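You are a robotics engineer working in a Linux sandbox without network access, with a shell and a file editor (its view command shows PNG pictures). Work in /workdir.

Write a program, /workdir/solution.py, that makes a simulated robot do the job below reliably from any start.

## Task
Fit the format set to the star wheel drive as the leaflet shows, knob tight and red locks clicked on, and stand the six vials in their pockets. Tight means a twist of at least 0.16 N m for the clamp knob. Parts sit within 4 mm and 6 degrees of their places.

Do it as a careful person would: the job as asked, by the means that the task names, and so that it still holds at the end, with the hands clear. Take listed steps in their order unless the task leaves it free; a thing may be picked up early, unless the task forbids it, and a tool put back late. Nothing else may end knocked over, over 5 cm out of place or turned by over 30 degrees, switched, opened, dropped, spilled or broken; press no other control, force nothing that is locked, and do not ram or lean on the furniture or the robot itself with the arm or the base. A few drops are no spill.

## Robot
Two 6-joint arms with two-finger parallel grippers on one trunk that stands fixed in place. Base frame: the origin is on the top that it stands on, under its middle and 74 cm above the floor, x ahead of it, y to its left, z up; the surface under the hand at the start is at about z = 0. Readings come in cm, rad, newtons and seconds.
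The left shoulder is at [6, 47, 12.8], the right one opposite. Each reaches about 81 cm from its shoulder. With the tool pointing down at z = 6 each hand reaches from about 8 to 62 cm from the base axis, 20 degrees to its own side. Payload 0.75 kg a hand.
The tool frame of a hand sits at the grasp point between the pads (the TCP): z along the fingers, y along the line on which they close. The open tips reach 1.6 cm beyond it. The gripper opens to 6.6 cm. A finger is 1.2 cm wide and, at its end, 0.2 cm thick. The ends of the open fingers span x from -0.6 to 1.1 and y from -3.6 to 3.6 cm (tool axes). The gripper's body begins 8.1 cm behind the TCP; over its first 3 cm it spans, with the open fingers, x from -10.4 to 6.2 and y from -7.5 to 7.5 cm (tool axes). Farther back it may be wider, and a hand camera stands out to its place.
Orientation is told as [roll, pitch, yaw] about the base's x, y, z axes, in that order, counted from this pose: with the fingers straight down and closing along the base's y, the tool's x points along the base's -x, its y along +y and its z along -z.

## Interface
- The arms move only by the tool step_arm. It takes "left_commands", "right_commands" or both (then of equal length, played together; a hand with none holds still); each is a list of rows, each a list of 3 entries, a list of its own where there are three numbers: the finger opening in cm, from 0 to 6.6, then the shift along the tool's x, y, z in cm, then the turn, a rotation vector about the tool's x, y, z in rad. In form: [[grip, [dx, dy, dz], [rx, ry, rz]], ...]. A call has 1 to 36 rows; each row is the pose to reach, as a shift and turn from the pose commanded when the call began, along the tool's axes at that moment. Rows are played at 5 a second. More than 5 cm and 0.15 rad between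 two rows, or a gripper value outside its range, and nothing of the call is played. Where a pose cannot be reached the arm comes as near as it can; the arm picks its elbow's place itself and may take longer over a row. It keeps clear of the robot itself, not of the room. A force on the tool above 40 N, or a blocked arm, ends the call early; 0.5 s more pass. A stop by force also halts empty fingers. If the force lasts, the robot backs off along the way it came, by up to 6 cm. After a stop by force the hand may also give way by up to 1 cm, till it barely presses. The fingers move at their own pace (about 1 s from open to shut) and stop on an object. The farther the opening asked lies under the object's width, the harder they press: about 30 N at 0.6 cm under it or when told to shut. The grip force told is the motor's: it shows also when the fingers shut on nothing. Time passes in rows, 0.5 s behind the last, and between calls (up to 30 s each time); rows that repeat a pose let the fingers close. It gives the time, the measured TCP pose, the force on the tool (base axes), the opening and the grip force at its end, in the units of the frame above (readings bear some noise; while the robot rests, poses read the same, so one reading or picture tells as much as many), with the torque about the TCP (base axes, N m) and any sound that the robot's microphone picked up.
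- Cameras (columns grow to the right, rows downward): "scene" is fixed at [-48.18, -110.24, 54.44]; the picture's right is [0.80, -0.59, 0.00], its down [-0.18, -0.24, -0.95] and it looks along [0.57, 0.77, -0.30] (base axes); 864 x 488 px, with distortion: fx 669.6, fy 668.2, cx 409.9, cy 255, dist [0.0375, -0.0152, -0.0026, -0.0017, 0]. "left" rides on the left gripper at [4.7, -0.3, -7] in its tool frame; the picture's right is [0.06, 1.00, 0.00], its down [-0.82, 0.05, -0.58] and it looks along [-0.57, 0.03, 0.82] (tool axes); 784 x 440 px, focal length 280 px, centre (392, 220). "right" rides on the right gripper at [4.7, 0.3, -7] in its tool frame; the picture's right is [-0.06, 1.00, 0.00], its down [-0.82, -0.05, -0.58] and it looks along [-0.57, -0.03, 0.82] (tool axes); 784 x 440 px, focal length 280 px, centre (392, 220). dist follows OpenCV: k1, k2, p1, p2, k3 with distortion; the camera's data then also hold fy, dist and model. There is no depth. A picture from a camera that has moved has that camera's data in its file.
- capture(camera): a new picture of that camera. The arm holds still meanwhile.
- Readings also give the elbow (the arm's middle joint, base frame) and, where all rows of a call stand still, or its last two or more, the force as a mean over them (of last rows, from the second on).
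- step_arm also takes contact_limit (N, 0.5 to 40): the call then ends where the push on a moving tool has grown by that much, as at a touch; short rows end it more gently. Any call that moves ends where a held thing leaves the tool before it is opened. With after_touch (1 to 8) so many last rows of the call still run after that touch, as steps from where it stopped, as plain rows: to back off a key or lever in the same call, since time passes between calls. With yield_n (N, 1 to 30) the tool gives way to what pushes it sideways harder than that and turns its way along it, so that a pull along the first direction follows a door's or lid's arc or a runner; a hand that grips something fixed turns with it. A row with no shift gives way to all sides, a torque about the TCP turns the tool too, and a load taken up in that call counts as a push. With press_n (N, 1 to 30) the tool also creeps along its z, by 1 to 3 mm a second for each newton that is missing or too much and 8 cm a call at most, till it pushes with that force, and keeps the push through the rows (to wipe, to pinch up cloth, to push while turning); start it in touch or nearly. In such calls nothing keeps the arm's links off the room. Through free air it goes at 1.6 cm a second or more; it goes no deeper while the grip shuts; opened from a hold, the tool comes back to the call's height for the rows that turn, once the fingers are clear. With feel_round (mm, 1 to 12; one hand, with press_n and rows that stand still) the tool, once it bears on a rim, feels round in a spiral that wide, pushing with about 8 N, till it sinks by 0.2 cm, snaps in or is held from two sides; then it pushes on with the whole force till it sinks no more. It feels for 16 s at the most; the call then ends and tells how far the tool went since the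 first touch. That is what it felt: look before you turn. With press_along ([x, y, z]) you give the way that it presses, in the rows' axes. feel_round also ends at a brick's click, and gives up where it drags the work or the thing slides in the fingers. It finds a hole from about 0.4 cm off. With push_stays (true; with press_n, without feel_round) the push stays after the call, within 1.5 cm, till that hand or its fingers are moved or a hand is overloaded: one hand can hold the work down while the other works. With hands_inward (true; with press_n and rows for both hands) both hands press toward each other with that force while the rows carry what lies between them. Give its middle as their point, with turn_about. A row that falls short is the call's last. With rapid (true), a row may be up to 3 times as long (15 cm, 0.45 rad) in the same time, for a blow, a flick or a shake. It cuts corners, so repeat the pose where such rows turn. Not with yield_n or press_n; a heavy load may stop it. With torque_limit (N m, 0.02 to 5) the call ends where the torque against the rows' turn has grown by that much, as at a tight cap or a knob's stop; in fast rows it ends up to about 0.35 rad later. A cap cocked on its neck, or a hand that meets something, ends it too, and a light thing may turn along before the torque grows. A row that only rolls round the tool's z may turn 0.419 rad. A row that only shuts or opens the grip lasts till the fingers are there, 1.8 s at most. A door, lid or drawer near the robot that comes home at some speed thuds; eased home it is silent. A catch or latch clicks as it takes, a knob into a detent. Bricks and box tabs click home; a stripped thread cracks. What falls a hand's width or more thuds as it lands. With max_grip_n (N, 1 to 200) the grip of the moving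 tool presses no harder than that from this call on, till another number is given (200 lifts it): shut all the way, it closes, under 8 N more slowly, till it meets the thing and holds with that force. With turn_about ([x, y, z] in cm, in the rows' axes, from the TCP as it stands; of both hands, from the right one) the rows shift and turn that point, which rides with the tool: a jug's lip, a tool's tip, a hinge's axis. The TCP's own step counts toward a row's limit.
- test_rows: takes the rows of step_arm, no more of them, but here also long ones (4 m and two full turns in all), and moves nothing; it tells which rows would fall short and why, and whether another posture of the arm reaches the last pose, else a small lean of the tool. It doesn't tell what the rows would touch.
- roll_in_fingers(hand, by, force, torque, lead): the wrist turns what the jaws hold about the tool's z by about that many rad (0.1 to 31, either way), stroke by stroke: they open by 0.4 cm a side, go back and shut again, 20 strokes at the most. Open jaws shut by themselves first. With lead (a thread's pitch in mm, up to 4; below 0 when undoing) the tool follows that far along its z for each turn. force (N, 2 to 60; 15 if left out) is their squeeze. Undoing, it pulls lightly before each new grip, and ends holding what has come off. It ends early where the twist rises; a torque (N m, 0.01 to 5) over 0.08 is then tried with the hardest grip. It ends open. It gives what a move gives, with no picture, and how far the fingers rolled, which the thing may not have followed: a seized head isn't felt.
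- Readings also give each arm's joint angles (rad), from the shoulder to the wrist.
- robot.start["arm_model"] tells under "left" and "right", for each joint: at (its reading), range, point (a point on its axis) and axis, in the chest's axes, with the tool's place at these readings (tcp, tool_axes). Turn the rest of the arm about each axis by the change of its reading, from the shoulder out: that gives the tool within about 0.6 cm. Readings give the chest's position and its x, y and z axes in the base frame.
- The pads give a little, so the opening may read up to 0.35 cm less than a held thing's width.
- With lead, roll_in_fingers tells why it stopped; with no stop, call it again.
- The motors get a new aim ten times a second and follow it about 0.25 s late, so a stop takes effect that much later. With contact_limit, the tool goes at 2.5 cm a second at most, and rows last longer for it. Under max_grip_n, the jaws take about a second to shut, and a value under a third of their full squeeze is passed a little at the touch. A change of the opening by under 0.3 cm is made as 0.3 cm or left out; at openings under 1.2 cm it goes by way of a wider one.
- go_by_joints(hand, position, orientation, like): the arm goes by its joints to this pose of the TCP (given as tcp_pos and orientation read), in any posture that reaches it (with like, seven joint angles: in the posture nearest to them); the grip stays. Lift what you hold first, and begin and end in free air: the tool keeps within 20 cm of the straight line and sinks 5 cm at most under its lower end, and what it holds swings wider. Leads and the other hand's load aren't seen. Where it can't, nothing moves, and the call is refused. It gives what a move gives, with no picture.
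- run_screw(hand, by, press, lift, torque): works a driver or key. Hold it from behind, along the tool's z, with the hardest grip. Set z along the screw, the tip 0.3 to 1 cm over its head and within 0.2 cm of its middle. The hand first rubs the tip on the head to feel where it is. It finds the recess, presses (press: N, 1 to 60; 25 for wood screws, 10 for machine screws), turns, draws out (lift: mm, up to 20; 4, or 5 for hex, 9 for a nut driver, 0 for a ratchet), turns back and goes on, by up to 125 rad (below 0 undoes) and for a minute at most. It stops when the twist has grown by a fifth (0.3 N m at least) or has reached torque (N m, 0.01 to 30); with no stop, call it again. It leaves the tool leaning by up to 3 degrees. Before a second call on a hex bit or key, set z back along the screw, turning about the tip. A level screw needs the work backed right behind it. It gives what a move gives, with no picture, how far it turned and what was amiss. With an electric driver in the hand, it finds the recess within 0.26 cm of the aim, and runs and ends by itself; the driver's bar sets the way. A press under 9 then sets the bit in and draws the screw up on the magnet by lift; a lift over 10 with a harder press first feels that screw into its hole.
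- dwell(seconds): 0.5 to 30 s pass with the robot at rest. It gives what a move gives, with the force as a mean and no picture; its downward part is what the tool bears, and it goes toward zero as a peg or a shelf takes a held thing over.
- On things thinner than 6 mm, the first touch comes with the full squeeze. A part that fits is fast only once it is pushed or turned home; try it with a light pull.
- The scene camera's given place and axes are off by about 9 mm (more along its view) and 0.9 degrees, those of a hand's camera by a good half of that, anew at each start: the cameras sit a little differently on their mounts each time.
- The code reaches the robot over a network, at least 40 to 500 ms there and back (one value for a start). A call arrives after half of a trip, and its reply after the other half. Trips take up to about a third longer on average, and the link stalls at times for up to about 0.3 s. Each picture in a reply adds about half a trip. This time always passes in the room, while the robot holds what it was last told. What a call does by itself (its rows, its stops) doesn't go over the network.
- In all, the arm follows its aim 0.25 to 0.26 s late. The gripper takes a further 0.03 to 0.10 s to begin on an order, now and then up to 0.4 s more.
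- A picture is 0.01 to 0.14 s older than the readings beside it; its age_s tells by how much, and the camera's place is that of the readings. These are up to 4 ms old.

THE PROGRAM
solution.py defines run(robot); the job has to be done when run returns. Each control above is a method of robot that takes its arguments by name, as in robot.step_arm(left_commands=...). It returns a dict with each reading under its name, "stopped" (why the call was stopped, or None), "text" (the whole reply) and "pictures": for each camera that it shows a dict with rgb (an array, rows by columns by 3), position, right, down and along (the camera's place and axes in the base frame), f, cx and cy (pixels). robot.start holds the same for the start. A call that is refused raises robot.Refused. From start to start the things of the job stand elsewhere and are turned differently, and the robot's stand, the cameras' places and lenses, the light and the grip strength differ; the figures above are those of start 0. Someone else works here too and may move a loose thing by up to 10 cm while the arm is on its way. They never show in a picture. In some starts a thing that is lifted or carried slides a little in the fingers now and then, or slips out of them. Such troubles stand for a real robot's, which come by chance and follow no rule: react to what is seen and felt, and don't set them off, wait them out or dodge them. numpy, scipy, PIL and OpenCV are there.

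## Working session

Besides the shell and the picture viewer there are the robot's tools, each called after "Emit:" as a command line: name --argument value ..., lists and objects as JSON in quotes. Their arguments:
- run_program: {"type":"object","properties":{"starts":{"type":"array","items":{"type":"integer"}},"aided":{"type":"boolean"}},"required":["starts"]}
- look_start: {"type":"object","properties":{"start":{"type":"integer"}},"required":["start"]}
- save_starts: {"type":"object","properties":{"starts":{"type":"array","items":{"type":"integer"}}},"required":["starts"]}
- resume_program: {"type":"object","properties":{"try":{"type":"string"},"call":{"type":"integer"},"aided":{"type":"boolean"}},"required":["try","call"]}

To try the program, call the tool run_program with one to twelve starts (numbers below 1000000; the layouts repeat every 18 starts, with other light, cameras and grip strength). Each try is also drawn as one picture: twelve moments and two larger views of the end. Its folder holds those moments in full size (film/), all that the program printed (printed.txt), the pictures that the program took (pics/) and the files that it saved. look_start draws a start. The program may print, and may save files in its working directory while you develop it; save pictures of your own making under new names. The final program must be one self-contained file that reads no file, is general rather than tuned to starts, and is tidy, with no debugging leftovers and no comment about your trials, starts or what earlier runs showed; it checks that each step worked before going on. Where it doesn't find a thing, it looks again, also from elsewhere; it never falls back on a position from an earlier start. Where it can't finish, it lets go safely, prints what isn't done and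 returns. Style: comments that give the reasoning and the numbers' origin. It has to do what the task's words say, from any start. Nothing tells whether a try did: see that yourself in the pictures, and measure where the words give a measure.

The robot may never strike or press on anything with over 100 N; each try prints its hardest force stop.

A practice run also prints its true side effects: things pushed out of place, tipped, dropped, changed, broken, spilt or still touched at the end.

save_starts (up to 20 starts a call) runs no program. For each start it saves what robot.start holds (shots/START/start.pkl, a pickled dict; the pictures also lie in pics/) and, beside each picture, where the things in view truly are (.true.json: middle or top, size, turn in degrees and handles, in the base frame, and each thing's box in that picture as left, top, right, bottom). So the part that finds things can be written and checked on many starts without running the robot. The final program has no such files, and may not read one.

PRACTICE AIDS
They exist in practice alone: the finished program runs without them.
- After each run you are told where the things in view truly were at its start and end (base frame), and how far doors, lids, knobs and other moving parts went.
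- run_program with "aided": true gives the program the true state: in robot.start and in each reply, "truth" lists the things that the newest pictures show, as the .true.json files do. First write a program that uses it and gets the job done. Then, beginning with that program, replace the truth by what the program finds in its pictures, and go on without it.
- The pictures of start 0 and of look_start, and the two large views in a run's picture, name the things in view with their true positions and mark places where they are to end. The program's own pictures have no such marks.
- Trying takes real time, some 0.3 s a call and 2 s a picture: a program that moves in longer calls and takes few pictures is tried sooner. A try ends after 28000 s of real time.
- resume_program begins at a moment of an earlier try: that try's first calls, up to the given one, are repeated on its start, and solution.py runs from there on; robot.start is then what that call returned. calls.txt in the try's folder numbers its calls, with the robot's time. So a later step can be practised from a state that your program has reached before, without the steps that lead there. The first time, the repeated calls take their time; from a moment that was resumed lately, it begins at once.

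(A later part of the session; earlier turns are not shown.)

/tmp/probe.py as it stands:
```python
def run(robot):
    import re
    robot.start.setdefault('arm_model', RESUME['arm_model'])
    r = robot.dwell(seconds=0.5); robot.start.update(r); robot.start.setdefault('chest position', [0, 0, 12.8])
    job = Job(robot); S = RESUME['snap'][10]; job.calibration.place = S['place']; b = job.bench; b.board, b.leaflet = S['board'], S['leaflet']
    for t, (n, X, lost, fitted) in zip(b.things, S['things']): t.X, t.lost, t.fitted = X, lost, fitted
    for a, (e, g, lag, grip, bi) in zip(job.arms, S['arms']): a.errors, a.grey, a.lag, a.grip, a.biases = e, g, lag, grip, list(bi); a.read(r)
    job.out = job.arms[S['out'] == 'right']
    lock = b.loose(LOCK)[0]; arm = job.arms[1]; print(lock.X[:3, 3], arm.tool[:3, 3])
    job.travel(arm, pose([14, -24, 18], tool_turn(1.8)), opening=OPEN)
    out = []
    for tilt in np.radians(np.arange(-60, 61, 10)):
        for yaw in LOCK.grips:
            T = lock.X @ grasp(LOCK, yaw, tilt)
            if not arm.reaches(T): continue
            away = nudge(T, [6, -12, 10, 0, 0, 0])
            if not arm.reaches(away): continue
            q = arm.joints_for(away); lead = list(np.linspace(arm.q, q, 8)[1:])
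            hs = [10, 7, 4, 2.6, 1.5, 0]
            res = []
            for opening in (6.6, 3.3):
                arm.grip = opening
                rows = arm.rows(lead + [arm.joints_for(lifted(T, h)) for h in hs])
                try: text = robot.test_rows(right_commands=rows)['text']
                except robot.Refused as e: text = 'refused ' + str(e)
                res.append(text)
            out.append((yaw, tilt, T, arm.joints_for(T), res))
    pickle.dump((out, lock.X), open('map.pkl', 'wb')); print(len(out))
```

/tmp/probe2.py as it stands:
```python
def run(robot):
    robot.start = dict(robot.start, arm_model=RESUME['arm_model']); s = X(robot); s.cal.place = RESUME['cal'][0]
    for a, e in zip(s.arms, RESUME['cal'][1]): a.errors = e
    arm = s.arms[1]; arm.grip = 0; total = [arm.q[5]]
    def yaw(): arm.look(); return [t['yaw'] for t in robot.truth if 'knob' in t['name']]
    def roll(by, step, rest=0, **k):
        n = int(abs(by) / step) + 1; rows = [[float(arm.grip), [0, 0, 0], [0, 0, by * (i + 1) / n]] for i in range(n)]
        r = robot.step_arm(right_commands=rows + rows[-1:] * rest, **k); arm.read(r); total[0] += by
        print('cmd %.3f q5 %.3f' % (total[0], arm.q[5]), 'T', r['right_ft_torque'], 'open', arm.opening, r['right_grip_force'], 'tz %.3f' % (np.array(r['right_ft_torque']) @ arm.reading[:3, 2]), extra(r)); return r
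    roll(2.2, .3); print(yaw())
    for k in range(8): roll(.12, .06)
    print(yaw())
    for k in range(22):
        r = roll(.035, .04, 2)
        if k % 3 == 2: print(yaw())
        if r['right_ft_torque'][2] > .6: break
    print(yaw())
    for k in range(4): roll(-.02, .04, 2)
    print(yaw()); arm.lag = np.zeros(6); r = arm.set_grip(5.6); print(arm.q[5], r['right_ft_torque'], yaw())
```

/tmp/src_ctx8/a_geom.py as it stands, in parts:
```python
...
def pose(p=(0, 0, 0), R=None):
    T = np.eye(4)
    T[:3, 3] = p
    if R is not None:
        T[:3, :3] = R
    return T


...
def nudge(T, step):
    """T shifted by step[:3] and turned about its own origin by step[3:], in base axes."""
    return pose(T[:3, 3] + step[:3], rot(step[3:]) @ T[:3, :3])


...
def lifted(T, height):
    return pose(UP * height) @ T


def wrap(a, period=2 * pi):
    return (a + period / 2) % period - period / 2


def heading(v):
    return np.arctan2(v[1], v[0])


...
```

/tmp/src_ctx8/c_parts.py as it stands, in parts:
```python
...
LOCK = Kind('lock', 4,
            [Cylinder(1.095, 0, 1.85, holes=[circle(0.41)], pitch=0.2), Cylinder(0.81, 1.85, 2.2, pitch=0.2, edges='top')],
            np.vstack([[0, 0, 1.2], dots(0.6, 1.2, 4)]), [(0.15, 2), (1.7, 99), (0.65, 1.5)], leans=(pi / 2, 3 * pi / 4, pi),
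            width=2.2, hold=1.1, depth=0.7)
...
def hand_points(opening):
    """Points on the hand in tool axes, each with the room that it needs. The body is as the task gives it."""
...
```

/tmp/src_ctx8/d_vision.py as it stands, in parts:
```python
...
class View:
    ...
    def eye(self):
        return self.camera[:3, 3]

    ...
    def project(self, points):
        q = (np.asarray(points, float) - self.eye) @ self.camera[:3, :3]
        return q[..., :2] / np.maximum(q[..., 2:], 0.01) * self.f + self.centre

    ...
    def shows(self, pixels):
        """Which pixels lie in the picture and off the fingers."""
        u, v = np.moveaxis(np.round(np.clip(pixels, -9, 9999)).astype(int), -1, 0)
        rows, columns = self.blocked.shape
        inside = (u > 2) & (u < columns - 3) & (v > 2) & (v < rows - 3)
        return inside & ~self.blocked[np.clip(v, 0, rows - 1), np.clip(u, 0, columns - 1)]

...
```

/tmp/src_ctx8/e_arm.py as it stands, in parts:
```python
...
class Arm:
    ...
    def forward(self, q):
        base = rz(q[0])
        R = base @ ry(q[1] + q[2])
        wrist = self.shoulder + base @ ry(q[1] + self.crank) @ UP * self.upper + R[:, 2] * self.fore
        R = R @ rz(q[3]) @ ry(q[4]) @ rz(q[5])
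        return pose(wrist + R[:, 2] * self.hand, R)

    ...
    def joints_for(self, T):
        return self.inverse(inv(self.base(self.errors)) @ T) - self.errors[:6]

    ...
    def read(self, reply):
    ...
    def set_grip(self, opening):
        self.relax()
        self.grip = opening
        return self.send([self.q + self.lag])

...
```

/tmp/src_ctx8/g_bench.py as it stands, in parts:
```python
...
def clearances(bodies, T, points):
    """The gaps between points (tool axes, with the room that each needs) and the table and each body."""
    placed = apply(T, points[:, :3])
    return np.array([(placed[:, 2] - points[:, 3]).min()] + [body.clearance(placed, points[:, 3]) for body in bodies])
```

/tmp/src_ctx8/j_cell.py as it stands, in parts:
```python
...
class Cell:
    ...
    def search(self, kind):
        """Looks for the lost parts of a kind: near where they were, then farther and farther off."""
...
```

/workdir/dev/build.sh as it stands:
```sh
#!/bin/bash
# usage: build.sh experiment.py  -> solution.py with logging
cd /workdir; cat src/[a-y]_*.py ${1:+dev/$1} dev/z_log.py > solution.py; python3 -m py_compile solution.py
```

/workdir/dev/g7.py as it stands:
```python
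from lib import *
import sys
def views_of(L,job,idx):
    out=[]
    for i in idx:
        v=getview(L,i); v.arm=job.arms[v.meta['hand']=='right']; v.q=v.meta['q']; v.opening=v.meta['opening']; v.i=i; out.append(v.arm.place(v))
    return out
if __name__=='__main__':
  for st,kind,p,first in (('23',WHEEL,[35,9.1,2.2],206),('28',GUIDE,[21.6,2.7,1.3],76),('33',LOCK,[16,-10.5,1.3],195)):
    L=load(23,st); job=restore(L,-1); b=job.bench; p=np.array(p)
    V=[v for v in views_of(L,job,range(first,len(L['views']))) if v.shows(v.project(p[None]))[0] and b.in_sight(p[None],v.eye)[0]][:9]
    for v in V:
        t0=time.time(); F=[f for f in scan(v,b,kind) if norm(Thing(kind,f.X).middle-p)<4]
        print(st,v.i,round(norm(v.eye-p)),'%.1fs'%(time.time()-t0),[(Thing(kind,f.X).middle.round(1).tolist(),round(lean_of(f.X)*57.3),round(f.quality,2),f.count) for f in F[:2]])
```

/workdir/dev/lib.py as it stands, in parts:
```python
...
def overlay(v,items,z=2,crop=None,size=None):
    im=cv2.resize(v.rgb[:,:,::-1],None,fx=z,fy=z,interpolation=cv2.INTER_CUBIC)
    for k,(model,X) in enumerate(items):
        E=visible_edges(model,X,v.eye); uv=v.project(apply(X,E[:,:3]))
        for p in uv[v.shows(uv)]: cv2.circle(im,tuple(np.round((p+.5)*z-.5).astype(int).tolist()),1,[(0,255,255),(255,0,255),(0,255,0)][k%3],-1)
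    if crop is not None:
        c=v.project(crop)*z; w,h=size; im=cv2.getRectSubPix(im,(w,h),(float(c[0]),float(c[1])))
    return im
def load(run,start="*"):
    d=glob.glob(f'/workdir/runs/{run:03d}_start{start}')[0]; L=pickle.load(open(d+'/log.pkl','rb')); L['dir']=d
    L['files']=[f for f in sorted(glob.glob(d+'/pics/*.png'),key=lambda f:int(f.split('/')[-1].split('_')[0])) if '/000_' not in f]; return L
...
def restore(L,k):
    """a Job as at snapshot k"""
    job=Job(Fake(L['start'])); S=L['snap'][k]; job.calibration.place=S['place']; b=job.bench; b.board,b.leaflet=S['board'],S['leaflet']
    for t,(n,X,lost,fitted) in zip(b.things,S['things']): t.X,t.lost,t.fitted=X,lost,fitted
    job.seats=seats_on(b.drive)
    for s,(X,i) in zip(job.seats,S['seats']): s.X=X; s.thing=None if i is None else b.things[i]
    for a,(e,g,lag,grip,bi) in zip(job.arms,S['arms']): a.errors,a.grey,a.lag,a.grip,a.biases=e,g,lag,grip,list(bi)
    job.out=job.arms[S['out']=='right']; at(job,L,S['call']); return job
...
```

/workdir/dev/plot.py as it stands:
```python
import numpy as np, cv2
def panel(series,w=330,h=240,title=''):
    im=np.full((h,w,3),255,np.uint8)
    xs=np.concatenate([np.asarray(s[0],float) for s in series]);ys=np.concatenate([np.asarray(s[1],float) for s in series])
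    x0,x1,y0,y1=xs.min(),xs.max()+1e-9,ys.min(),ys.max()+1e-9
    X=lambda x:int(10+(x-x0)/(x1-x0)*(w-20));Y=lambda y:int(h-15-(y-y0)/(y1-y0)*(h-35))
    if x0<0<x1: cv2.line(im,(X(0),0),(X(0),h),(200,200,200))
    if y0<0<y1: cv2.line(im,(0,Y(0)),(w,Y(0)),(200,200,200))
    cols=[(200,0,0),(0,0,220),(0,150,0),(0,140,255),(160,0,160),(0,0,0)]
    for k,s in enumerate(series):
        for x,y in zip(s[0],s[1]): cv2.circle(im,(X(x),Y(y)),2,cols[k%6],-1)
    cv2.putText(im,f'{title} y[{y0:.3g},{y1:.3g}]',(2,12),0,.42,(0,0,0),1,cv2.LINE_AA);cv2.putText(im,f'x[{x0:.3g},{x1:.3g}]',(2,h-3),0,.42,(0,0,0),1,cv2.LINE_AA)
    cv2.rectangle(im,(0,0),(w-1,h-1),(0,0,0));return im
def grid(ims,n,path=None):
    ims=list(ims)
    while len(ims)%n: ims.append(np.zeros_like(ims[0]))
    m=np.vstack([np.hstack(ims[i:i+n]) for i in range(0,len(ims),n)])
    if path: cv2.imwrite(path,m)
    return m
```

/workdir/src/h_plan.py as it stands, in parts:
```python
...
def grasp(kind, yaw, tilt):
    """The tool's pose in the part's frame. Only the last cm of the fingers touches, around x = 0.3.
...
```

```bash
cd /workdir/dev; cat ../runs/030_start122/out.txt; cat > q2.py <<'EOF'
from lib import *
import re
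out,X=pickle.load(open('/workdir/runs/030_start122/map.pkl','rb'))
L=load(28,122); job=restore(L,10); arm=job.arms[1]; b=job.bench
def rowsof(t):
    m=re.search(r'short: row ([\d, ]+)\(row (\d+): ([^;]*)',t)
    if not m: return '......'+(' ?'+t[:60] if 'short' in t or 'refused' in t else '')
    r=[int(x) for x in m[1].replace(',',' ').split()]
    return ''.join('X' if k in r else '.' for k in range(8,14))+('' if min(r)>7 else '!')+('' if 'body' in m[3] else m[3][:20])
for yaw,tilt,T,q,res in out:
    P=hand_points(3.3); g=clearances(b.robot[:2],T,P); Tr=arm.forward(q); gr=clearances(b.robot[:2],Tr,P)
    print('tilt %3.0f yaw %4.0f'%(tilt*57.3,wrap(heading(X[:3,0])+yaw)*57.3),rowsof(res[0]),rowsof(res[1]),'gaps',g.round(1),'read',gr[1:].round(1))
EOF
python3 q2.py
```

```text
[1.3 -7.0 0.0] [26.7 -6.5 14.5]
254
tilt -60 yaw   -1 .XXXXX .XXXXX gaps [-4.4 -0.7  1.7] read [-0.6  1.3]
tilt -60 yaw   14 XXXXXX XXXXXX gaps [-4.4 -1.5  0.3] read [-1.8 -0. ]
tilt -60 yaw   29 XXXXXX XXXXXX gaps [-4.4 -2.6 -1.1] read [-3.  -1.4]
tilt -60 yaw   44 XXXXXX XXXXXX gaps [-4.4 -4.2 -2.6] read [-4.2 -2.2]
tilt -60 yaw   59 XXXXXX XXXXXX gaps [-4.4 -5.  -3.8] read [-5.3 -3.8]
tilt -60 yaw  134 XXXXXX XXXXXX gaps [-4.4 -5.1 -5.1] read [-5.1 -4.3]
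tilt -60 yaw  149 XXXXXX XXXXXX gaps [-4.4 -5.  -3.8] read [-4.4 -3.5]
tilt -60 yaw  164 XXXXXX XXXXXX gaps [-4.4 -3.5 -2.6] read [-3.2 -2.1]
tilt -60 yaw  179 XXXXXX XXXXXX gaps [-4.4 -2.  -1.1] read [-2.4 -0.6]
tilt -60 yaw -166 XXXXXX XXXXXX gaps [-4.4 -1.2  0.4] read [-1.5  0.9]
tilt -60 yaw -151 .XXXXX .XXXXX gaps [-4.4 -0.4  1.8] read [-0.9  2.3]
tilt -60 yaw -136 ..XXXX ..XXXX gaps [-4.4 -0.2  3.1] read [-0.3  3.7]
tilt -60 yaw  -31 ..XXXX ..XXXX gaps [-4.4 -0.1  4.1] read [0.6 3.9]
tilt -60 yaw  -16 ..XXXX ..XXXX gaps [-4.4 -0.2  3. ] read [0.1 2.7]
tilt -50 yaw   -1 .XXXXX .XXXXX gaps [-2.  -1.   0.4] read [-0.9 -0.1]
tilt -50 yaw   14 XXXXXX XXXXXX gaps [-2.  -2.2 -1.2] read [-2.4 -1.3]
tilt -50 yaw   29 XXXXXX XXXXXX gaps [-2.  -4.  -2.6] read [-4.  -2.4]
tilt -50 yaw   44 XXXXXX XXXXXX gaps [-2.  -5.3 -3.6] read [-4.4 -3.2]
tilt -50 yaw   59 XXXXXX XXXXXX gaps [-2.  -5.8 -4. ] read [-5.3 -4.3]
tilt -50 yaw   74 XXXXXX XXXXXX gaps [-2.  -5.6 -4.6] read [-6.1 -5. ]
tilt -50 yaw   89 XXXXXX XXXXXX gaps [-2.  -5.5 -5.5] read [-5.8 -5.3]
tilt -50 yaw  104 XXXXXX XXXXXX gaps [-2.  -5.8 -5.8] read [-5.5 -5.4]
tilt -50 yaw  119 XXXXXX XXXXXX gaps [-2.  -5.8 -5.6] read [-6.  -5.6]
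tilt -50 yaw  134 XXXXXX XXXXXX gaps [-2.  -5.1 -5.7] read [-5.3 -5.3]
tilt -50 yaw  149 XXXXXX XXXXXX gaps [-2.  -5.9 -4.6] read [-5.4 -4. ]
tilt -50 yaw  164 XXXXXX XXXXXX gaps [-2.  -4.7 -3.9] read [-4.  -3.2]
tilt -50 yaw  179 XXXXXX XXXXXX gaps [-2.  -3.3 -2.8] read [-2.4 -1.8]
tilt -50 yaw -166 XXXXXX XXXXXX gaps [-2.  -1.8 -1.1] read [-1.6 -0.6]
tilt -50 yaw -151 .XXXXX .XXXXX gaps [-2.  -0.8  0.3] read [-1.   0.7]
tilt -50 yaw -136 ..XXXX ..XXXX gaps [-2.  -0.2  1.5] read [-0.4  1.9]
tilt -50 yaw  -46 ...X.. ...X.. gaps [-2.   0.2  3.4] read [1.  3.3]
tilt -50 yaw  -31 ..XXXX ..XXXX gaps [-2.  -0.1  2.5] read [0.5 2.2]
tilt -50 yaw  -16 ..XXXX ..XXXX gaps [-2.  -0.3  1.4] read [-0.1  1.1]
tilt -40 yaw   -1 .XXXXX .XXXXX gaps [ 0.2 -1.9 -1.1] read [-2.  -1.4]
tilt -40 yaw   14 .XXXXX .XXXXX gaps [ 0.2 -3.8 -2.8] read [-3.8 -2.1]
tilt -40 yaw   29 XXXXXX XXXXXX gaps [ 0.2 -5.4 -3.8] read [-5.1 -2.8]
tilt -40 yaw   44 XXXXXX XXXXXX gaps [ 0.2 -5.2 -4.4] read [-5.5 -4.5]
tilt -40 yaw   59 XXXXXX XXXXXX gaps [ 0.2 -5.1 -5.2] read [-5.5 -5.3]
tilt -40 yaw   74 XXXXXX XXXXXX gaps [ 0.2 -5.6 -4.8] read [-6.  -4.6]
tilt -40 yaw   89 XXXXXX XXXXXX gaps [ 0.2 -6.8 -5.4] read [-7.  -5.9]
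tilt -40 yaw  104 XXXXXX XXXXXX gaps [ 0.2 -7.2 -6.8] read [-6.9 -6.8]
tilt -40 yaw  119 XXXXXX XXXXXX gaps [ 0.2 -6.4 -7.3] read [-6.  -6.8]
tilt -40 yaw  134 XXXXXX XXXXXX gaps [ 0.2 -5.1 -6.6] read [-5.2 -5.8]
tilt -40 yaw  149 XXXXXX XXXXXX gaps [ 0.2 -5.1 -5.2] read [-5.5 -5.8]
tilt -40 yaw  164 XXXXXX XXXXXX gaps [ 0.2 -5.4 -4.7] read [-5.2 -4.1]
tilt -40 yaw  179 XXXXXX XXXXXX gaps [ 0.2 -4.8 -4.4] read [-3.8 -3.4]
tilt -40 yaw -166 XXXXXX XXXXXX gaps [ 0.2 -3.  -2.8] read [-2.1 -1.7]
tilt -40 yaw -151 .XXXXX .XXXXX gaps [ 0.2 -1.3 -1. ] read [-1.2 -0.9]
tilt -40 yaw -136 ...XXX ...XXX gaps [ 0.2 -0.5 -0.1] read [-0.5  0.1]
tilt -40 yaw -121 ...XXX ...XXX gaps [0.2 0.  0.7] read [0.2 1.2]
tilt -40 yaw  -46 ...XXX ...XXX gaps [0.2 0.2 1.6] read [0.7 1.5]
tilt -40 yaw  -31 ..XXXX ..XXXX gaps [ 0.2 -0.1  0.8] read [-0.1  0.5]
tilt -40 yaw  -16 .XXXXX .XXXXX gaps [ 0.2 -0.9  0. ] read [-1.1 -0.4]
tilt -30 yaw   -1 .XXXXX .XXXXX gaps [ 0.2 -3.5 -2.7] read [-3.5 -2.3]
tilt -30 yaw   14 .XXXXX .XXXXX gaps [ 0.2 -5.4 -3.9] read [-5.2 -3. ]
tilt -30 yaw   29 XXXXXX XXXXXX gaps [ 0.2 -5.4 -4.7] read [-5.1 -4.4]
tilt -30 yaw   44 XXXXXX XXXXXX gaps [ 0.2 -5.4 -5.4] read [-5.3 -4.7]
tilt -30 yaw   59 XXXXXX XXXXXX gaps [ 0.2 -5.5 -5.4] read [-6.3 -5.1]
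tilt -30 yaw   74 XXXXXX XXXXXX gaps [ 0.2 -6.1 -5.2] read [-6.8 -5.6]
tilt -30 yaw   89 XXXXXX XXXXXX gaps [ 0.2 -6.1 -6.6] read [-6.8 -7.4]
tilt -30 yaw  104 XXXXXX XXXXXX gaps [ 0.2 -6.1 -8.6] read [-6.8 -9.1]
tilt -30 yaw  119 XXXXXX XXXXXX gaps [  0.2  -6.1 -10.1] read [-6.8 -9.7]
tilt -30 yaw  134 XXXXXX XXXXXX gaps [ 0.2 -6.1 -9.2] read [-6.  -8.3]
tilt -30 yaw  149 XXXXXX XXXXXX gaps [ 0.2 -5.2 -7.4] read [-5.5 -6.5]
tilt -30 yaw  164 XXXXXX XXXXXX gaps [ 0.2 -5.3 -5.1] read [-5. -5.]
tilt -30 yaw  179 XXXXXX XXXXXX gaps [ 0.2 -6.  -5.4] read [-5.2 -4.7]
tilt -30 yaw -166 XXXXXX XXXXXX gaps [ 0.2 -4.6 -4.4] read [-3.6 -3.5]
tilt -30 yaw -151 XXXXXX XXXXXX gaps [ 0.2 -2.7 -2.7] read [-2.7 -2.1]
tilt -30 yaw -136 .XXXXX .XXXXX gaps [ 0.2 -2.  -1.4] read [-2.  -1.6]
tilt -30 yaw -121 ...XXX ...XXX gaps [ 0.2 -1.5 -0.9] read [-1.2 -0.9]
tilt -30 yaw -106 ...... ...... gaps [ 0.2 -0.7 -0.3] read [-0.4 -0. ]
tilt -30 yaw  -46 ...XXX ...XXX gaps [ 0.2 -1.  -0.1] read [-1.2 -0.4]
tilt -30 yaw  -31 ..XXXX ..XXXX gaps [ 0.2 -1.7 -0.8] read [-1.9 -1.2]
tilt -30 yaw  -16 .XXXXX .XXXXX gaps [ 0.2 -2.2 -1.4] read [-2.5 -1.8]
tilt -20 yaw   -1 .XXXXX .XXXXX gaps [ 0.3 -5.2 -3.9] read [-5.  -3.4]
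tilt -20 yaw   14 XXXXXX XXXXXX gaps [ 0.3 -5.8 -4.7] read [-5.5 -4.5]
tilt -20 yaw   29 XXXXXX XXXXXX gaps [ 0.3 -5.8 -5.8] read [-5.3 -5.2]
tilt -20 yaw   44 XXXXXX XXXXXX gaps [ 0.3 -5.5 -5.5] read [-5.3 -5.2]
tilt -20 yaw   59 XXXXXX XXXXXX gaps [ 0.3 -5.4 -5.3] read [-5.8 -5. ]
tilt -20 yaw   74 XXXXXX XXXXXX gaps [ 0.3 -5.2 -5.4] read [-5.6 -6. ]
tilt -20 yaw   89 XXXXXX XXXXXX gaps [ 0.3 -5.4 -6.6] read [-5.4 -7.5]
tilt -20 yaw  104 XXXXXX XXXXXX gaps [ 0.3 -6.  -8.1] read [-5.4 -8.9]
tilt -20 yaw  119 XXXXXX XXXXXX gaps [ 0.3 -5.8 -9.1] read [-5.5 -9.7]
tilt -20 yaw  134 XXXXXX XXXXXX gaps [ 0.3 -5.2 -9.3] read [-5.6 -9.3]
tilt -20 yaw  149 XXXXXX XXXXXX gaps [ 0.3 -5.5 -8. ] read [-5.3 -7.6]
tilt -20 yaw  164 XXXXXX XXXXXX gaps [ 0.3 -5.  -6.1] read [-5.3 -5.7]
tilt -20 yaw  179 XXXXXX XXXXXX gaps [ 0.3 -5.8 -5.4] read [-5.2 -4.9]
tilt -20 yaw -166 XXXXXX XXXXXX gaps [ 0.3 -6.1 -5.6] read [-5.2 -5.7]
tilt -20 yaw -151 XXXXXX XXXXXX gaps [ 0.3 -4.4 -4.4] read [-3.7 -3.7]
tilt -20 yaw -136 .XXXXX .XXXXX gaps [ 0.3 -3.2 -2.5] read [-3.7 -3. ]
tilt -20 yaw -121 ...XXX ...XXX gaps [ 0.3 -3.1 -2.5] read [-3.3 -2.8]
tilt -20 yaw -106 ...XXX ...XXX gaps [ 0.3 -2.6 -2.1] read [-2.6 -2.2]
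tilt -20 yaw  -76 ...... ...... gaps [ 0.3 -1.8 -1.1] read [-2.2 -1.4]
tilt -20 yaw  -61 ...XXX ...XXX gaps [ 0.3 -2.2 -1.3] read [-2.5 -1.7]
tilt -20 yaw  -46 ...XXX ...XXX gaps [ 0.3 -2.9 -2. ] read [-3.2 -2.4]
tilt -20 yaw  -31 ...XXX ...XXX gaps [ 0.3 -3.2 -2.4] read [-3.6 -2.8]
tilt -20 yaw  -16 .XXXXX .XXXXX gaps [ 0.3 -3.3 -2.5] read [-3.5 -2.8]
tilt -10 yaw   -1 .XXXXX .XXXXX gaps [ 0.3 -5.8 -4.4] read [-5.4 -4.5]
tilt -10 yaw   14 XXXXXX XXXXXX gaps [ 0.3 -6.1 -5.7] read [-5.7 -5.1]
tilt -10 yaw   29 XXXXXX XXXXXX gaps [ 0.3 -5.6 -5.8] read [-5.2 -5.2]
tilt -10 yaw   44 XXXXXX XXXXXX gaps [ 0.3 -5.  -5.3] read [-5.4 -5. ]
tilt -10 yaw   59 XXXXXX XXXXXX gaps [ 0.3 -5.7 -5.3] read [-5.4 -5.1]
tilt -10 yaw   74 XXXXXX XXXXXX gaps [ 0.3 -5.3 -5.4] read [-5.5 -5.4]
tilt -10 yaw   89 XXXXXX XXXXXX gaps [ 0.3 -5.4 -5.2] read [-5.2 -5.8]
tilt -10 yaw  104 XXXXXX XXXXXX gaps [ 0.3 -5.4 -5.7] read [-5.2 -6.3]
tilt -10 yaw  119 XXXXXX XXXXXX gaps [ 0.3 -5.3 -6. ] read [-5.3 -6.5]
tilt -10 yaw  134 XXXXXX XXXXXX gaps [ 0.3 -5.1 -5.9] read [-5.3 -6.3]
tilt -10 yaw  149 XXXXXX XXXXXX gaps [ 0.3 -5.7 -5.7] read [-5.4 -5.8]
tilt -10 yaw  164 XXXXXX XXXXXX gaps [ 0.3 -5.3 -5. ] read [-5.4 -5. ]
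tilt -10 yaw  179 XXXXXX XXXXXX gaps [ 0.3 -5.4 -5.3] read [-5.4 -5.1]
tilt -10 yaw -166 XXXXXX XXXXXX gaps [ 0.3 -5.6 -5.9] read [-5.1 -5.8]
tilt -10 yaw -151 XXXXXX XXXXXX gaps [ 0.3 -5.7 -5.4] read [-5.2 -5.4]
tilt -10 yaw -136 XXXXXX XXXXXX gaps [ 0.3 -4.3 -4.8] read [-4.3 -4.5]
tilt -10 yaw -121 ...XXX ...XXX gaps [ 0.3 -4.4 -3.7] read [-5.  -4.3]
tilt -10 yaw -106 ...XXX ...XXX gaps [ 0.3 -4.4 -3.8] read [-4.5 -4.1]
tilt -10 yaw  -61 ...XXX ...XXX gaps [ 0.3 -3.9 -3.2] read [-4.4 -3.7]
tilt -10 yaw  -46 ...XXX ...XXX gaps [ 0.3 -4.5 -3.8] read [-5.  -4.3]
tilt -10 yaw  -31 ...XXX ...XXX gaps [ 0.3 -4.1 -3.6] read [-4.4 -3.9]
tilt -10 yaw  -16 .XXXXX .XXXXX gaps [ 0.3 -4.8 -3.9] read [-5.1 -3.6]
tilt   0 yaw   -1 XXXXXX XXXXXX gaps [ 0.4 -5.9 -5.1] read [-5.5 -5.2]
tilt   0 yaw   14 XXXXXX XXXXXX gaps [ 0.4 -5.6 -5.7] read [-5.4 -5.5]
tilt   0 yaw   29 XXXXXX XXXXXX gaps [ 0.4 -5.3 -5.7] read [-4.9 -5.3]
tilt   0 yaw   44 XXXXXX XXXXXX gaps [ 0.4 -5.5 -5.1] read [-6.  -4.8]
tilt   0 yaw   59 XXXXXX XXXXXX gaps [ 0.4 -4.7 -5.4] read [-5.  -4.8]
tilt   0 yaw   74 ..XXXX ..XXXX gaps [ 0.4 -6.  -4.5] read [-6.2 -5. ]
tilt   0 yaw   89 ..XXXX ..XXXX gaps [ 0.4 -5.4 -4.9] read [-5.9 -5.1]
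tilt   0 yaw  104 XXXXXX XXXXXX gaps [ 0.4 -5.3 -5.3] read [-5.8 -5. ]
tilt   0 yaw  119 XXXXXX XXXXXX gaps [ 0.4 -5.6 -5.6] read [-6.1 -5.2]
tilt   0 yaw  134 XXXXXX XXXXXX gaps [ 0.4 -5.6 -5.4] read [-5.5 -5.5]
tilt   0 yaw  149 XXXXXX XXXXXX gaps [ 0.4 -5.3 -4.5] read [-5.9 -4.7]
tilt   0 yaw  164 .XXXXX .XXXXX gaps [ 0.4 -5.3 -4.5] read [-5.2 -5. ]
tilt   0 yaw  179 XXXXXX XXXXXX gaps [ 0.4 -5.9 -5.2] read [-5.5 -5.2]
tilt   0 yaw -166 XXXXXX XXXXXX gaps [ 0.4 -5.7 -5.7] read [-5.5 -5.5]
tilt   0 yaw -151 XXXXXX XXXXXX gaps [ 0.4 -5.2 -5.8] read [-4.8 -5.3]
tilt   0 yaw -136 XXXXXX XXXXXX gaps [ 0.4 -5.4 -5.1] read [-6.  -4.8]
tilt   0 yaw -121 XXXXXX XXXXXX gaps [ 0.4 -4.7 -5.3] read [-5.1 -4.8]
tilt   0 yaw -106 ...XXX ...XXX gaps [ 0.4 -6.  -4.5] read [-6.2 -5. ]
tilt   0 yaw  -61 .XXXXX .XXXXX gaps [ 0.4 -5.6 -4.4] read [-6.1 -4.8]
tilt   0 yaw  -46 .XXXXX .XXXXX gaps [ 0.4 -5.6 -4.9] read [-5.5 -5.5]
tilt   0 yaw  -31 ..XXXX ..XXXX gaps [ 0.4 -5.2 -4.4] read [-5.8 -4.7]
tilt   0 yaw  -16 .XXXXX .XXXXX gaps [ 0.4 -5.3 -4.5] read [-5.2 -5. ]
tilt  10 yaw   -1 XXXXXX XXXXXX gaps [ 0.3 -5.3 -5.3] read [-5.4 -5.1]
tilt  10 yaw   14 XXXXXX XXXXXX gaps [ 0.3 -5.6 -5.8] read [-5.1 -5.8]
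tilt  10 yaw   29 XXXXXX XXXXXX gaps [ 0.3 -5.7 -5.3] read [-5.2 -5.4]
tilt  10 yaw   44 XXXXXX XXXXXX gaps [ 0.3 -4.3 -4.9] read [-4.4 -4.6]
tilt  10 yaw   59 XXXXXX XXXXXX gaps [ 0.3 -4.5 -3.7] read [-5.1 -4.3]
tilt  10 yaw   74 ...XXX ...XXX gaps [ 0.3 -5.9 -4.9] read [-5.8 -5.2]
tilt  10 yaw   89 ..XXXX ..XXXX gaps [ 0.3 -5.9 -5.2] read [-5.9 -5.4]
tilt  10 yaw  104 XXXXXX XXXXXX gaps [ 0.3 -5.9 -5.8] read [-5.9 -5.5]
tilt  10 yaw  119 XXXXXX XXXXXX gaps [ 0.3 -5.9 -5.3] read [-6.  -5.6]
tilt  10 yaw  134 XXXXXX XXXXXX gaps [ 0.3 -5.4 -5.4] read [-5.1 -5.7]
tilt  10 yaw  149 XXXXXX XXXXXX gaps [ 0.3 -4.1 -5.3] read [-4.4 -4.8]
tilt  10 yaw  164 .XXXXX .XXXXX gaps [ 0.3 -4.8 -3.9] read [-5.1 -3.7]
tilt  10 yaw  179 XXXXXX XXXXXX gaps [ 0.3 -5.8 -4.5] read [-5.3 -4.6]
tilt  10 yaw -166 XXXXXX XXXXXX gaps [ 0.3 -6.1 -5.6] read [-5.7 -5.1]
tilt  10 yaw -151 XXXXXX XXXXXX gaps [ 0.3 -5.6 -5.8] read [-5.2 -5.2]
tilt  10 yaw -136 XXXXXX XXXXXX gaps [ 0.3 -5.  -5.2] read [-5.4 -5. ]
tilt  10 yaw -121 XXXXXX XXXXXX gaps [ 0.3 -5.7 -5.3] read [-5.4 -5.1]
tilt  10 yaw -106 XXXXXX XXXXXX gaps [ 0.3 -5.3 -5.4] read [-5.4 -5.5]
tilt  10 yaw  -61 XXXXXX XXXXXX gaps [ 0.3 -5.4 -5.4] read [-5.3 -5.9]
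tilt  10 yaw  -46 XXXXXX XXXXXX gaps [ 0.3 -5.1 -5.4] read [-5.3 -5.7]
tilt  10 yaw  -31 .XXXXX .XXXXX gaps [ 0.3 -5.7 -5.7] read [-5.5 -5.3]
tilt  10 yaw  -16 XXXXXX XXXXXX gaps [ 0.3 -5.3 -5. ] read [-5.5 -4.9]
tilt  20 yaw   -1 XXXXXX XXXXXX gaps [ 0.3 -5.8 -5.4] read [-5.1 -4.9]
tilt  20 yaw   14 XXXXXX XXXXXX gaps [ 0.3 -6.1 -5.5] read [-5.2 -5.7]
tilt  20 yaw   29 XXXXXX XXXXXX gaps [ 0.3 -4.4 -4.4] read [-3.8 -3.8]
tilt  20 yaw   44 XXXXXX XXXXXX gaps [ 0.3 -3.4 -2.6] read [-4.3 -3. ]
tilt  20 yaw   59 ...XXX ...XXX gaps [ 0.3 -4.6 -3.4] read [-4.8 -4.2]
tilt  20 yaw   74 ...XXX ...XXX gaps [ 0.3 -4.8 -4.2] read [-4.8 -4.7]
tilt  20 yaw   89 ...XXX ...XXX gaps [ 0.3 -4.2 -5.8] read [-4.5 -5.6]
tilt  20 yaw  104 ..XXXX ..XXXX gaps [ 0.3 -4.1 -5.4] read [-4.4 -5.5]
tilt  20 yaw  119 ..XXXX ..XXXX gaps [ 0.3 -4.4 -5.4] read [-4.8 -5.7]
tilt  20 yaw  134 ..XXXX ..XXXX gaps [ 0.3 -4.9 -5.8] read [-5.2 -5.5]
tilt  20 yaw  149 .XXXXX .XXXXX gaps [ 0.3 -4.2 -4.4] read [-4.4 -4.7]
tilt  20 yaw  164 .XXXXX .XXXXX gaps [ 0.3 -3.4 -3.3] read [-3.5 -3.3]
tilt  20 yaw  179 .XXXXX .XXXXX gaps [ 0.3 -5.2 -4. ] read [-5.1 -3.4]
tilt  20 yaw -166 XXXXXX XXXXXX gaps [ 0.3 -5.7 -4.7] read [-5.5 -4.5]
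tilt  20 yaw -151 XXXXXX XXXXXX gaps [ 0.3 -5.7 -5.8] read [-5.3 -5.2]
tilt  20 yaw -136 XXXXXX XXXXXX gaps [ 0.3 -5.5 -5.4] read [-5.3 -5.2]
tilt  20 yaw -121 XXXXXX XXXXXX gaps [ 0.3 -5.3 -5.3] read [-5.8 -5.1]
tilt  20 yaw -106 XXXXXX XXXXXX gaps [ 0.3 -5.2 -5.5] read [-5.5 -5.9]
tilt  20 yaw  -61 XXXXXX XXXXXX gaps [ 0.3 -5.8 -8.5] read [-5.4 -9.2]
tilt  20 yaw  -46 XXXXXX XXXXXX gaps [ 0.3 -5.2 -8.7] read [-5.5 -8.9]
tilt  20 yaw  -31 XXXXXX XXXXXX gaps [ 0.3 -5.5 -7.7] read [-5.3 -7.4]
tilt  20 yaw  -16 XXXXXX XXXXXX gaps [ 0.3 -5.  -6.1] read [-5.3 -5.7]
tilt  30 yaw   -1 XXXXXX XXXXXX gaps [ 0.2 -6.  -5.4] read [-5.3 -4.8]
tilt  30 yaw   14 XXXXXX XXXXXX gaps [ 0.2 -4.7 -4.5] read [-3.7 -3.5]
tilt  30 yaw   29 XXXXXX XXXXXX gaps [ 0.2 -2.8 -2.8] read [-3.5 -2.3]
tilt  30 yaw   44 .XXXXX .XXXXX gaps [ 0.2 -3.3 -2.1] read [-3.7 -2.9]
tilt  30 yaw   59 ...XXX ...XXX gaps [ 0.2 -3.3 -2.7] read [-3.3 -3.8]
tilt  30 yaw   74 ...XXX ...XXX gaps [ 0.2 -3.  -3.7] read [-3.1 -4.2]
tilt  30 yaw  119 ...... ...... gaps [ 0.2 -3.  -3. ] read [-3.4 -3.2]
tilt  30 yaw  134 ...XXX ...XXX gaps [ 0.2 -3.1 -3.5] read [-3.7 -3.8]
tilt  30 yaw  149 ..XXXX ..XXXX gaps [ 0.2 -3.4 -3.8] read [-3.9 -4.1]
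tilt  30 yaw  164 .XXXXX .XXXXX gaps [ 0.2 -3.1 -3. ] read [-3.4 -3.2]
tilt  30 yaw  179 .XXXXX .XXXXX gaps [ 0.2 -3.6 -2.8] read [-3.5 -2.3]
tilt  30 yaw -166 .XXXXX .XXXXX gaps [ 0.2 -5.4 -4. ] read [-5.3 -3.1]
tilt  30 yaw -151 XXXXXX XXXXXX gaps [ 0.2 -5.4 -4.8] read [-5.1 -4.4]
tilt  30 yaw -136 XXXXXX XXXXXX gaps [ 0.2 -5.4 -5.4] read [-5.4 -4.7]
tilt  30 yaw -121 XXXXXX XXXXXX gaps [ 0.2 -5.6 -5.4] read [-6.5 -5. ]
tilt  30 yaw -106 XXXXXX XXXXXX gaps [ 0.2 -5.8 -5.3] read [-6.5 -5.8]
tilt  30 yaw  -61 XXXXXX XXXXXX gaps [  0.2  -6.2 -10.6] read [ -6.5 -10.2]
tilt  30 yaw  -46 XXXXXX XXXXXX gaps [ 0.2 -5.8 -9.7] read [-6.3 -8.8]
tilt  30 yaw  -31 XXXXXX XXXXXX gaps [ 0.2 -5.2 -7.8] read [-5.5 -6.8]
tilt  30 yaw  -16 XXXXXX XXXXXX gaps [ 0.2 -5.4 -5.4] read [-5.  -4.9]
tilt  40 yaw   -1 XXXXXX XXXXXX gaps [ 0.2 -4.8 -4.5] read [-4.  -3.4]
tilt  40 yaw   14 XXXXXX XXXXXX gaps [ 0.2 -3.  -2.9] read [-2.9 -2. ]
tilt  40 yaw   29 .XXXXX .XXXXX gaps [ 0.2 -2.4 -1.4] read [-2.9 -2. ]
tilt  40 yaw   44 ...XXX ...XXX gaps [ 0.2 -2.4 -1.6] read [-2.9 -2.4]
tilt  40 yaw   59 ...XXX ...XXX gaps [ 0.2 -2.4 -1.9] read [-2.8 -2.4]
tilt  40 yaw   74 ...... ...... gaps [ 0.2 -2.4 -1.8] read [-2.  -1.8]
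tilt  40 yaw  134 ...XXX ...XXX gaps [ 0.2 -2.4 -1. ] read [-2.9 -1.5]
tilt  40 yaw  149 ..XXXX ..XXXX gaps [ 0.2 -2.4 -1.7] read [-3.4 -2.2]
tilt  40 yaw  164 .XXXXX .XXXXX gaps [ 0.2 -2.4 -2. ] read [-3.3 -2.5]
tilt  40 yaw  179 .XXXXX .XXXXX gaps [ 0.2 -2.4 -1.8] read [-2.8 -2.3]
tilt  40 yaw -166 .XXXXX .XXXXX gaps [ 0.2 -3.8 -2.9] read [-3.8 -2.1]
tilt  40 yaw -151 XXXXXX XXXXXX gaps [ 0.2 -5.4 -3.8] read [-5.1 -2.8]
tilt  40 yaw -136 XXXXXX XXXXXX gaps [ 0.2 -5.2 -4.4] read [-5.5 -4.4]
tilt  40 yaw -121 XXXXXX XXXXXX gaps [ 0.2 -5.1 -5.2] read [-5.5 -5.3]
tilt  40 yaw -106 XXXXXX XXXXXX gaps [ 0.2 -5.9 -4.8] read [-6.4 -4.8]
tilt  40 yaw  -61 XXXXXX XXXXXX gaps [ 0.2 -6.8 -7.9] read [-6.2 -7.3]
tilt  40 yaw  -46 XXXXXX XXXXXX gaps [ 0.2 -5.2 -7.2] read [-5.2 -6.3]
tilt  40 yaw  -31 XXXXXX XXXXXX gaps [ 0.2 -5.1 -5.5] read [-5.5 -5.8]
tilt  40 yaw  -16 XXXXXX XXXXXX gaps [ 0.2 -5.4 -4.7] read [-5.2 -4.1]
tilt  50 yaw   -1 XXXXXX XXXXXX gaps [ 0.2 -3.3 -2.8] read [-3.  -2.2]
tilt  50 yaw   14 XXXXXX XXXXXX gaps [ 0.2 -2.3 -1.4] read [-2.7 -1.7]
tilt  50 yaw   29 .XXXXX .XXXXX gaps [ 0.2 -2.1 -1.1] read [-2.2 -1.6]
tilt  50 yaw   44 ..XXXX ..XXXX gaps [ 0.2 -1.6 -0.8] read [-1.4 -1.1]
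tilt  50 yaw  134 ...XXX ...XXX gaps [ 0.2 -0.4  1.4] read [-0.6  0.7]
tilt  50 yaw  149 ..XXXX ..XXXX gaps [ 0.2 -1.2  0.6] read [-1.5 -0.2]
tilt  50 yaw  164 .XXXXX .XXXXX gaps [ 0.2 -1.8 -0.1] read [-2.3 -1. ]
tilt  50 yaw  179 .XXXXX .XXXXX gaps [ 0.2 -2.2 -0.6] read [-2.7 -1.6]
tilt  50 yaw -166 .XXXXX .XXXXX gaps [ 0.2 -2.6 -1.2] read [-2.7 -1.9]
tilt  50 yaw -151 XXXXXX XXXXXX gaps [ 0.2 -4.  -2.7] read [-4.  -2.4]
tilt  50 yaw -136 XXXXXX XXXXXX gaps [ 0.2 -5.3 -3.6] read [-4.5 -3.2]
tilt  50 yaw -121 XXXXXX XXXXXX gaps [ 0.2 -5.7 -4. ] read [-5.3 -4.3]
tilt  50 yaw  -61 XXXXXX XXXXXX gaps [ 0.2 -5.7 -5.5] read [-6.  -5.6]
tilt  50 yaw  -46 XXXXXX XXXXXX gaps [ 0.2 -5.1 -5.7] read [-5.3 -5.3]
tilt  50 yaw  -31 XXXXXX XXXXXX gaps [ 0.2 -5.9 -4.6] read [-5.4 -4.4]
tilt  50 yaw  -16 XXXXXX XXXXXX gaps [ 0.2 -4.7 -3.9] read [-4.  -3.3]
tilt  60 yaw   -1 XXXXXX XXXXXX gaps [-0.2 -2.5 -1.9] read [-2.4 -2.1]
tilt  60 yaw   14 XXXXXX XXXXXX gaps [-0.2 -1.6 -1.2] read [-1.6 -1.4]
tilt  60 yaw   29 .XXXXX .XXXXX gaps [-0.2 -0.6 -0.3] read [-0.9 -0.3]
tilt  60 yaw   44 ..XXXX ..XXXX gaps [-0.2 -0.2  0.7] read [-0.3  0.8]
tilt  60 yaw  149 ..XXXX ..XXXX gaps [-0.2 -0.1  2.8] read [0.5 1.8]
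tilt  60 yaw  164 .XXXXX .XXXXX gaps [-0.2 -0.2  1.9] read [-0.6  0.7]
tilt  60 yaw  179 .XXXXX .XXXXX gaps [-0.2 -1.1  0.9] read [-1.7 -0.3]
tilt  60 yaw -166 XXXXXX XXXXXX gaps [-0.2 -2.1 -0. ] read [-2.7 -1.4]
tilt  60 yaw -151 XXXXXX XXXXXX gaps [-0.2 -3.2 -1.1] read [-3.4 -2.5]
tilt  60 yaw -136 XXXXXX XXXXXX gaps [-0.2 -4.2 -2.6] read [-4.2 -3.4]
tilt  60 yaw -121 XXXXXX XXXXXX gaps [-0.2 -5.  -3.9] read [-5.3 -4. ]
tilt  60 yaw  -46 XXXXXX XXXXXX gaps [-0.2 -5.  -5.2] read [-5.1 -5.4]
tilt  60 yaw  -31 XXXXXX XXXXXX gaps [-0.2 -5.  -5.3] read [-4.5 -4.5]
tilt  60 yaw  -16 XXXXXX XXXXXX gaps [-0.2 -3.5 -3.4] read [-3.1 -3. ]
```

```bash
cd /workdir/dev; cat g3.py | head -40; python3 - <<'EOF'
from lib import *
from g7 import views_of
L=load(28,122); job=restore(L,10); b=job.bench
V=views_of(L,job,range(len(L['views'])))
ims=[]
P=np.array([[0,0,0],[0,0,8],[-3,0,17.]])
c=[v for v in V if v.shows(v.project(P)).all()]
print([(v.i,v.eye.round().tolist()) for v in c])
for v in [c[k] for k in np.linspace(0,len(c)-1,4).astype(int)]:
    im=overlay(v,[(bd.prisms,bd.X) for bd in b.robot[:2]],z=1)
    ims.append(cv2.convertScaleAbs(im,alpha=1.4))
cv2.imwrite('/tmp/mast.png',np.vstack([np.hstack(ims[:2]),np.hstack(ims[2:])]))
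EOF
```

```text
from lib import *
D=pickle.load(open('guardD.pkl','rb'))
class Far(Body):
    def clearance(s,p,n): return min((pr.distance(apply(s.back,p))-n).min() for pr in s.prisms)-s.room
for r,top,room in ((3.5,12,2.5),(4.7,12,2.5),(4.7,14,3.2),(5.0,14,3.0),(5.2,16,3.0)):
    B=[Far([Cylinder(4.7,0,5),Cylinder(r,5,top)],pose(),0.6),Far([Cylinder(2.2, 0, 60)], pose([0, 0, 10], ry(-0.42)), room)]
    c=np.array([clearances(B,T,hand_points(op))[1:].min() for n,T,op in D]); print(r,top,room,np.sort(c)[::-1][:8].round(1))
[(17, [1.0, -21.0, 30.0]), (93, [15.0, -3.0, 24.0]), (94, [15.0, -3.0, 24.0]), (95, [15.0, -3.0, 25.0])]
```

View /tmp/mast.png

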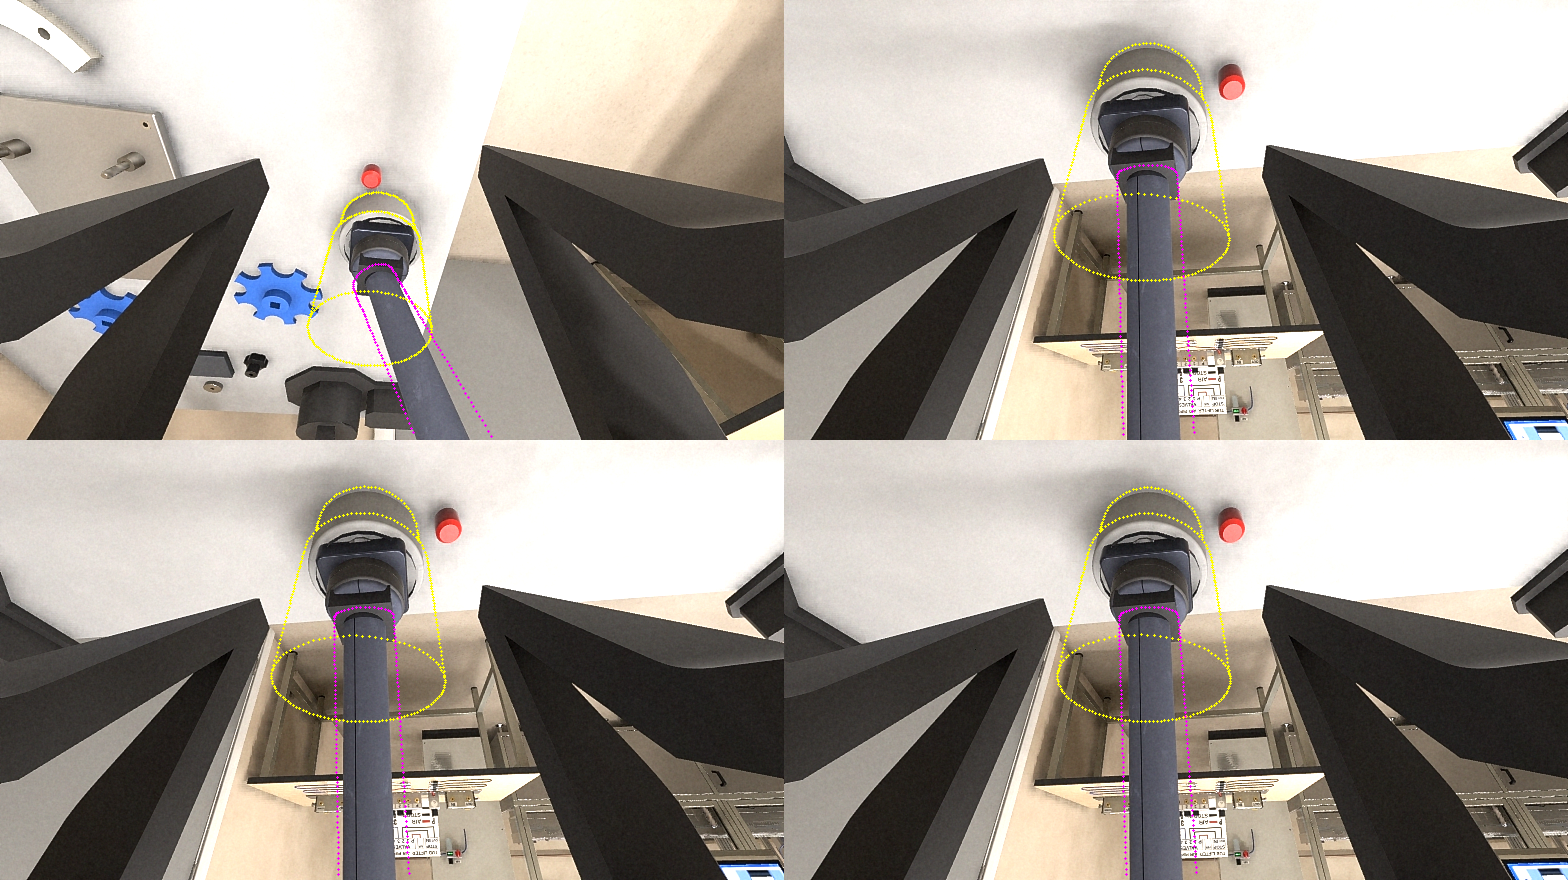

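```bash
cd /workdir/dev; python3 - <<'EOF'
s=open('/tmp/probe.py').read()
i=s.index('    out = []')
s=s[:i]+'''    out = []
    for opening in (6.6, 3.3):
      arm.set_grip(opening)
      for tilt in np.radians([-40, -30, -20, -10, 10, 20, 30, 40, 50]):
        for d in np.radians(np.arange(-60, 61, 15)):
            yaw = heading(-lock.X[:3, 3]) + d + (pi if tilt < 0 else 0)
            T = pose(lock.X[:3, 3]) @ grasp(LOCK, yaw, tilt)
            away = nudge(T, [2, -10, 8, 0, 0, 0])
            q = arm.joints_for(away); lead = list(np.linspace(arm.q, q, 8)[1:])
            rows = arm.rows(lead + [arm.joints_for(lifted(T, h)) for h in [10, 7, 4, 2.6, 1.5, 0]])
            try: text = robot.test_rows(right_commands=rows)['text']
            except robot.Refused as e: text = 'refused ' + str(e)
            out.append((opening, d, tilt, T, arm.joints_for(T), text))
    pickle.dump((out, lock.X), open('map.pkl', 'wb')); print(len(out))
'''
open('/tmp/probe2.py','w').write(s)
EOF
cat /tmp/res122.py /tmp/probe2.py > x_pr.py; ./build.sh x_pr.py
```

```text
(no output)
```

Emit:
resume_program --try "028_start122" --call 415

```text
start 122: the program ran to its end; ended at 815 s after 168 calls; force stops 0; side effects: none; picture: runs/031_start122/film.png
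truly, at the start (base frame, cm): bronze thrust ring middle [40.5, 47.8, 0.4], turned 21.0 degrees; thick steel washer middle [32.0, 47.5, 0.4], turned -53.0 degrees; star wheel middle [14.7, 15.6, 1.1], turned -102.0 degrees; star wheel middle [42.2, 23.5, 1.1], turned -110.0 degrees; curved guide middle [36.3, -17.6, 0.7], turned -91.0 degrees; curved guide middle [33.0, -25.2, 0.7], turned -90.0 degrees; test vial middle [37.1, -46.2, 3.9], turned 68.0 degrees; test vial middle [58.4, -39.1, 3.9], turned 23.0 degrees; test vial middle [47.6, -25.4, 3.9], turned -154.0 degrees; test vial middle [23.3, -32.0, 3.9], turned 134.0 degrees; test vial middle [43.9, -32.9, 3.9], turned 24.0 degrees; test vial middle [60.2, -31.4, 3.9], turned 28.0 degrees; clamp knob middle [21.0, 35.3, 1.6], turned 162.0 degrees; quick lock middle [45.9, 11.1, 1.1], turned -146.0 degrees; quick lock middle [1.9, -7.3, 1.1], turned -64.0 degrees; quick lock middle [2.7, -25.7, 1.1], turned -143.0 degrees
truly, at the end (base frame, cm): thick steel washer middle [33.0, 1.0, 6.8], turned -41.0 degrees; star wheel middle [33.0, 1.0, 5.3], turned -90.0 degrees; star wheel middle [33.0, 1.0, 3.1], turned -90.0 degrees; curved guide middle [33.0, 8.6, 3.5], turned 90.0 degrees; curved guide middle [33.0, -6.6, 3.5], turned -90.0 degrees; test vial middle [37.1, -46.2, 3.9], turned 68.0 degrees; test vial middle [58.4, -39.1, 3.9], turned 23.0 degrees; test vial middle [47.6, -25.4, 3.9], turned -154.0 degrees; test vial middle [23.3, -32.0, 3.9], turned 134.0 degrees; test vial middle [43.9, -32.9, 3.9], turned 24.0 degrees; test vial middle [60.2, -31.4, 3.9], turned 28.0 degrees; clamp knob middle [33.0, 1.0, 8.9], turned 1.0 degrees; quick lock middle [38.8, 8.4, 5.3], turned -12.0 degrees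; quick lock middle [1.9, -7.3, 1.1], turned -64.0 degrees; quick lock middle [27.2, -6.4, 5.3], turned 168.0 degrees; hub board middle [37.5, 37.5, 0.9], turned -90.0 degrees
real 30 s; cpu 1 calls 168 pics 0
```

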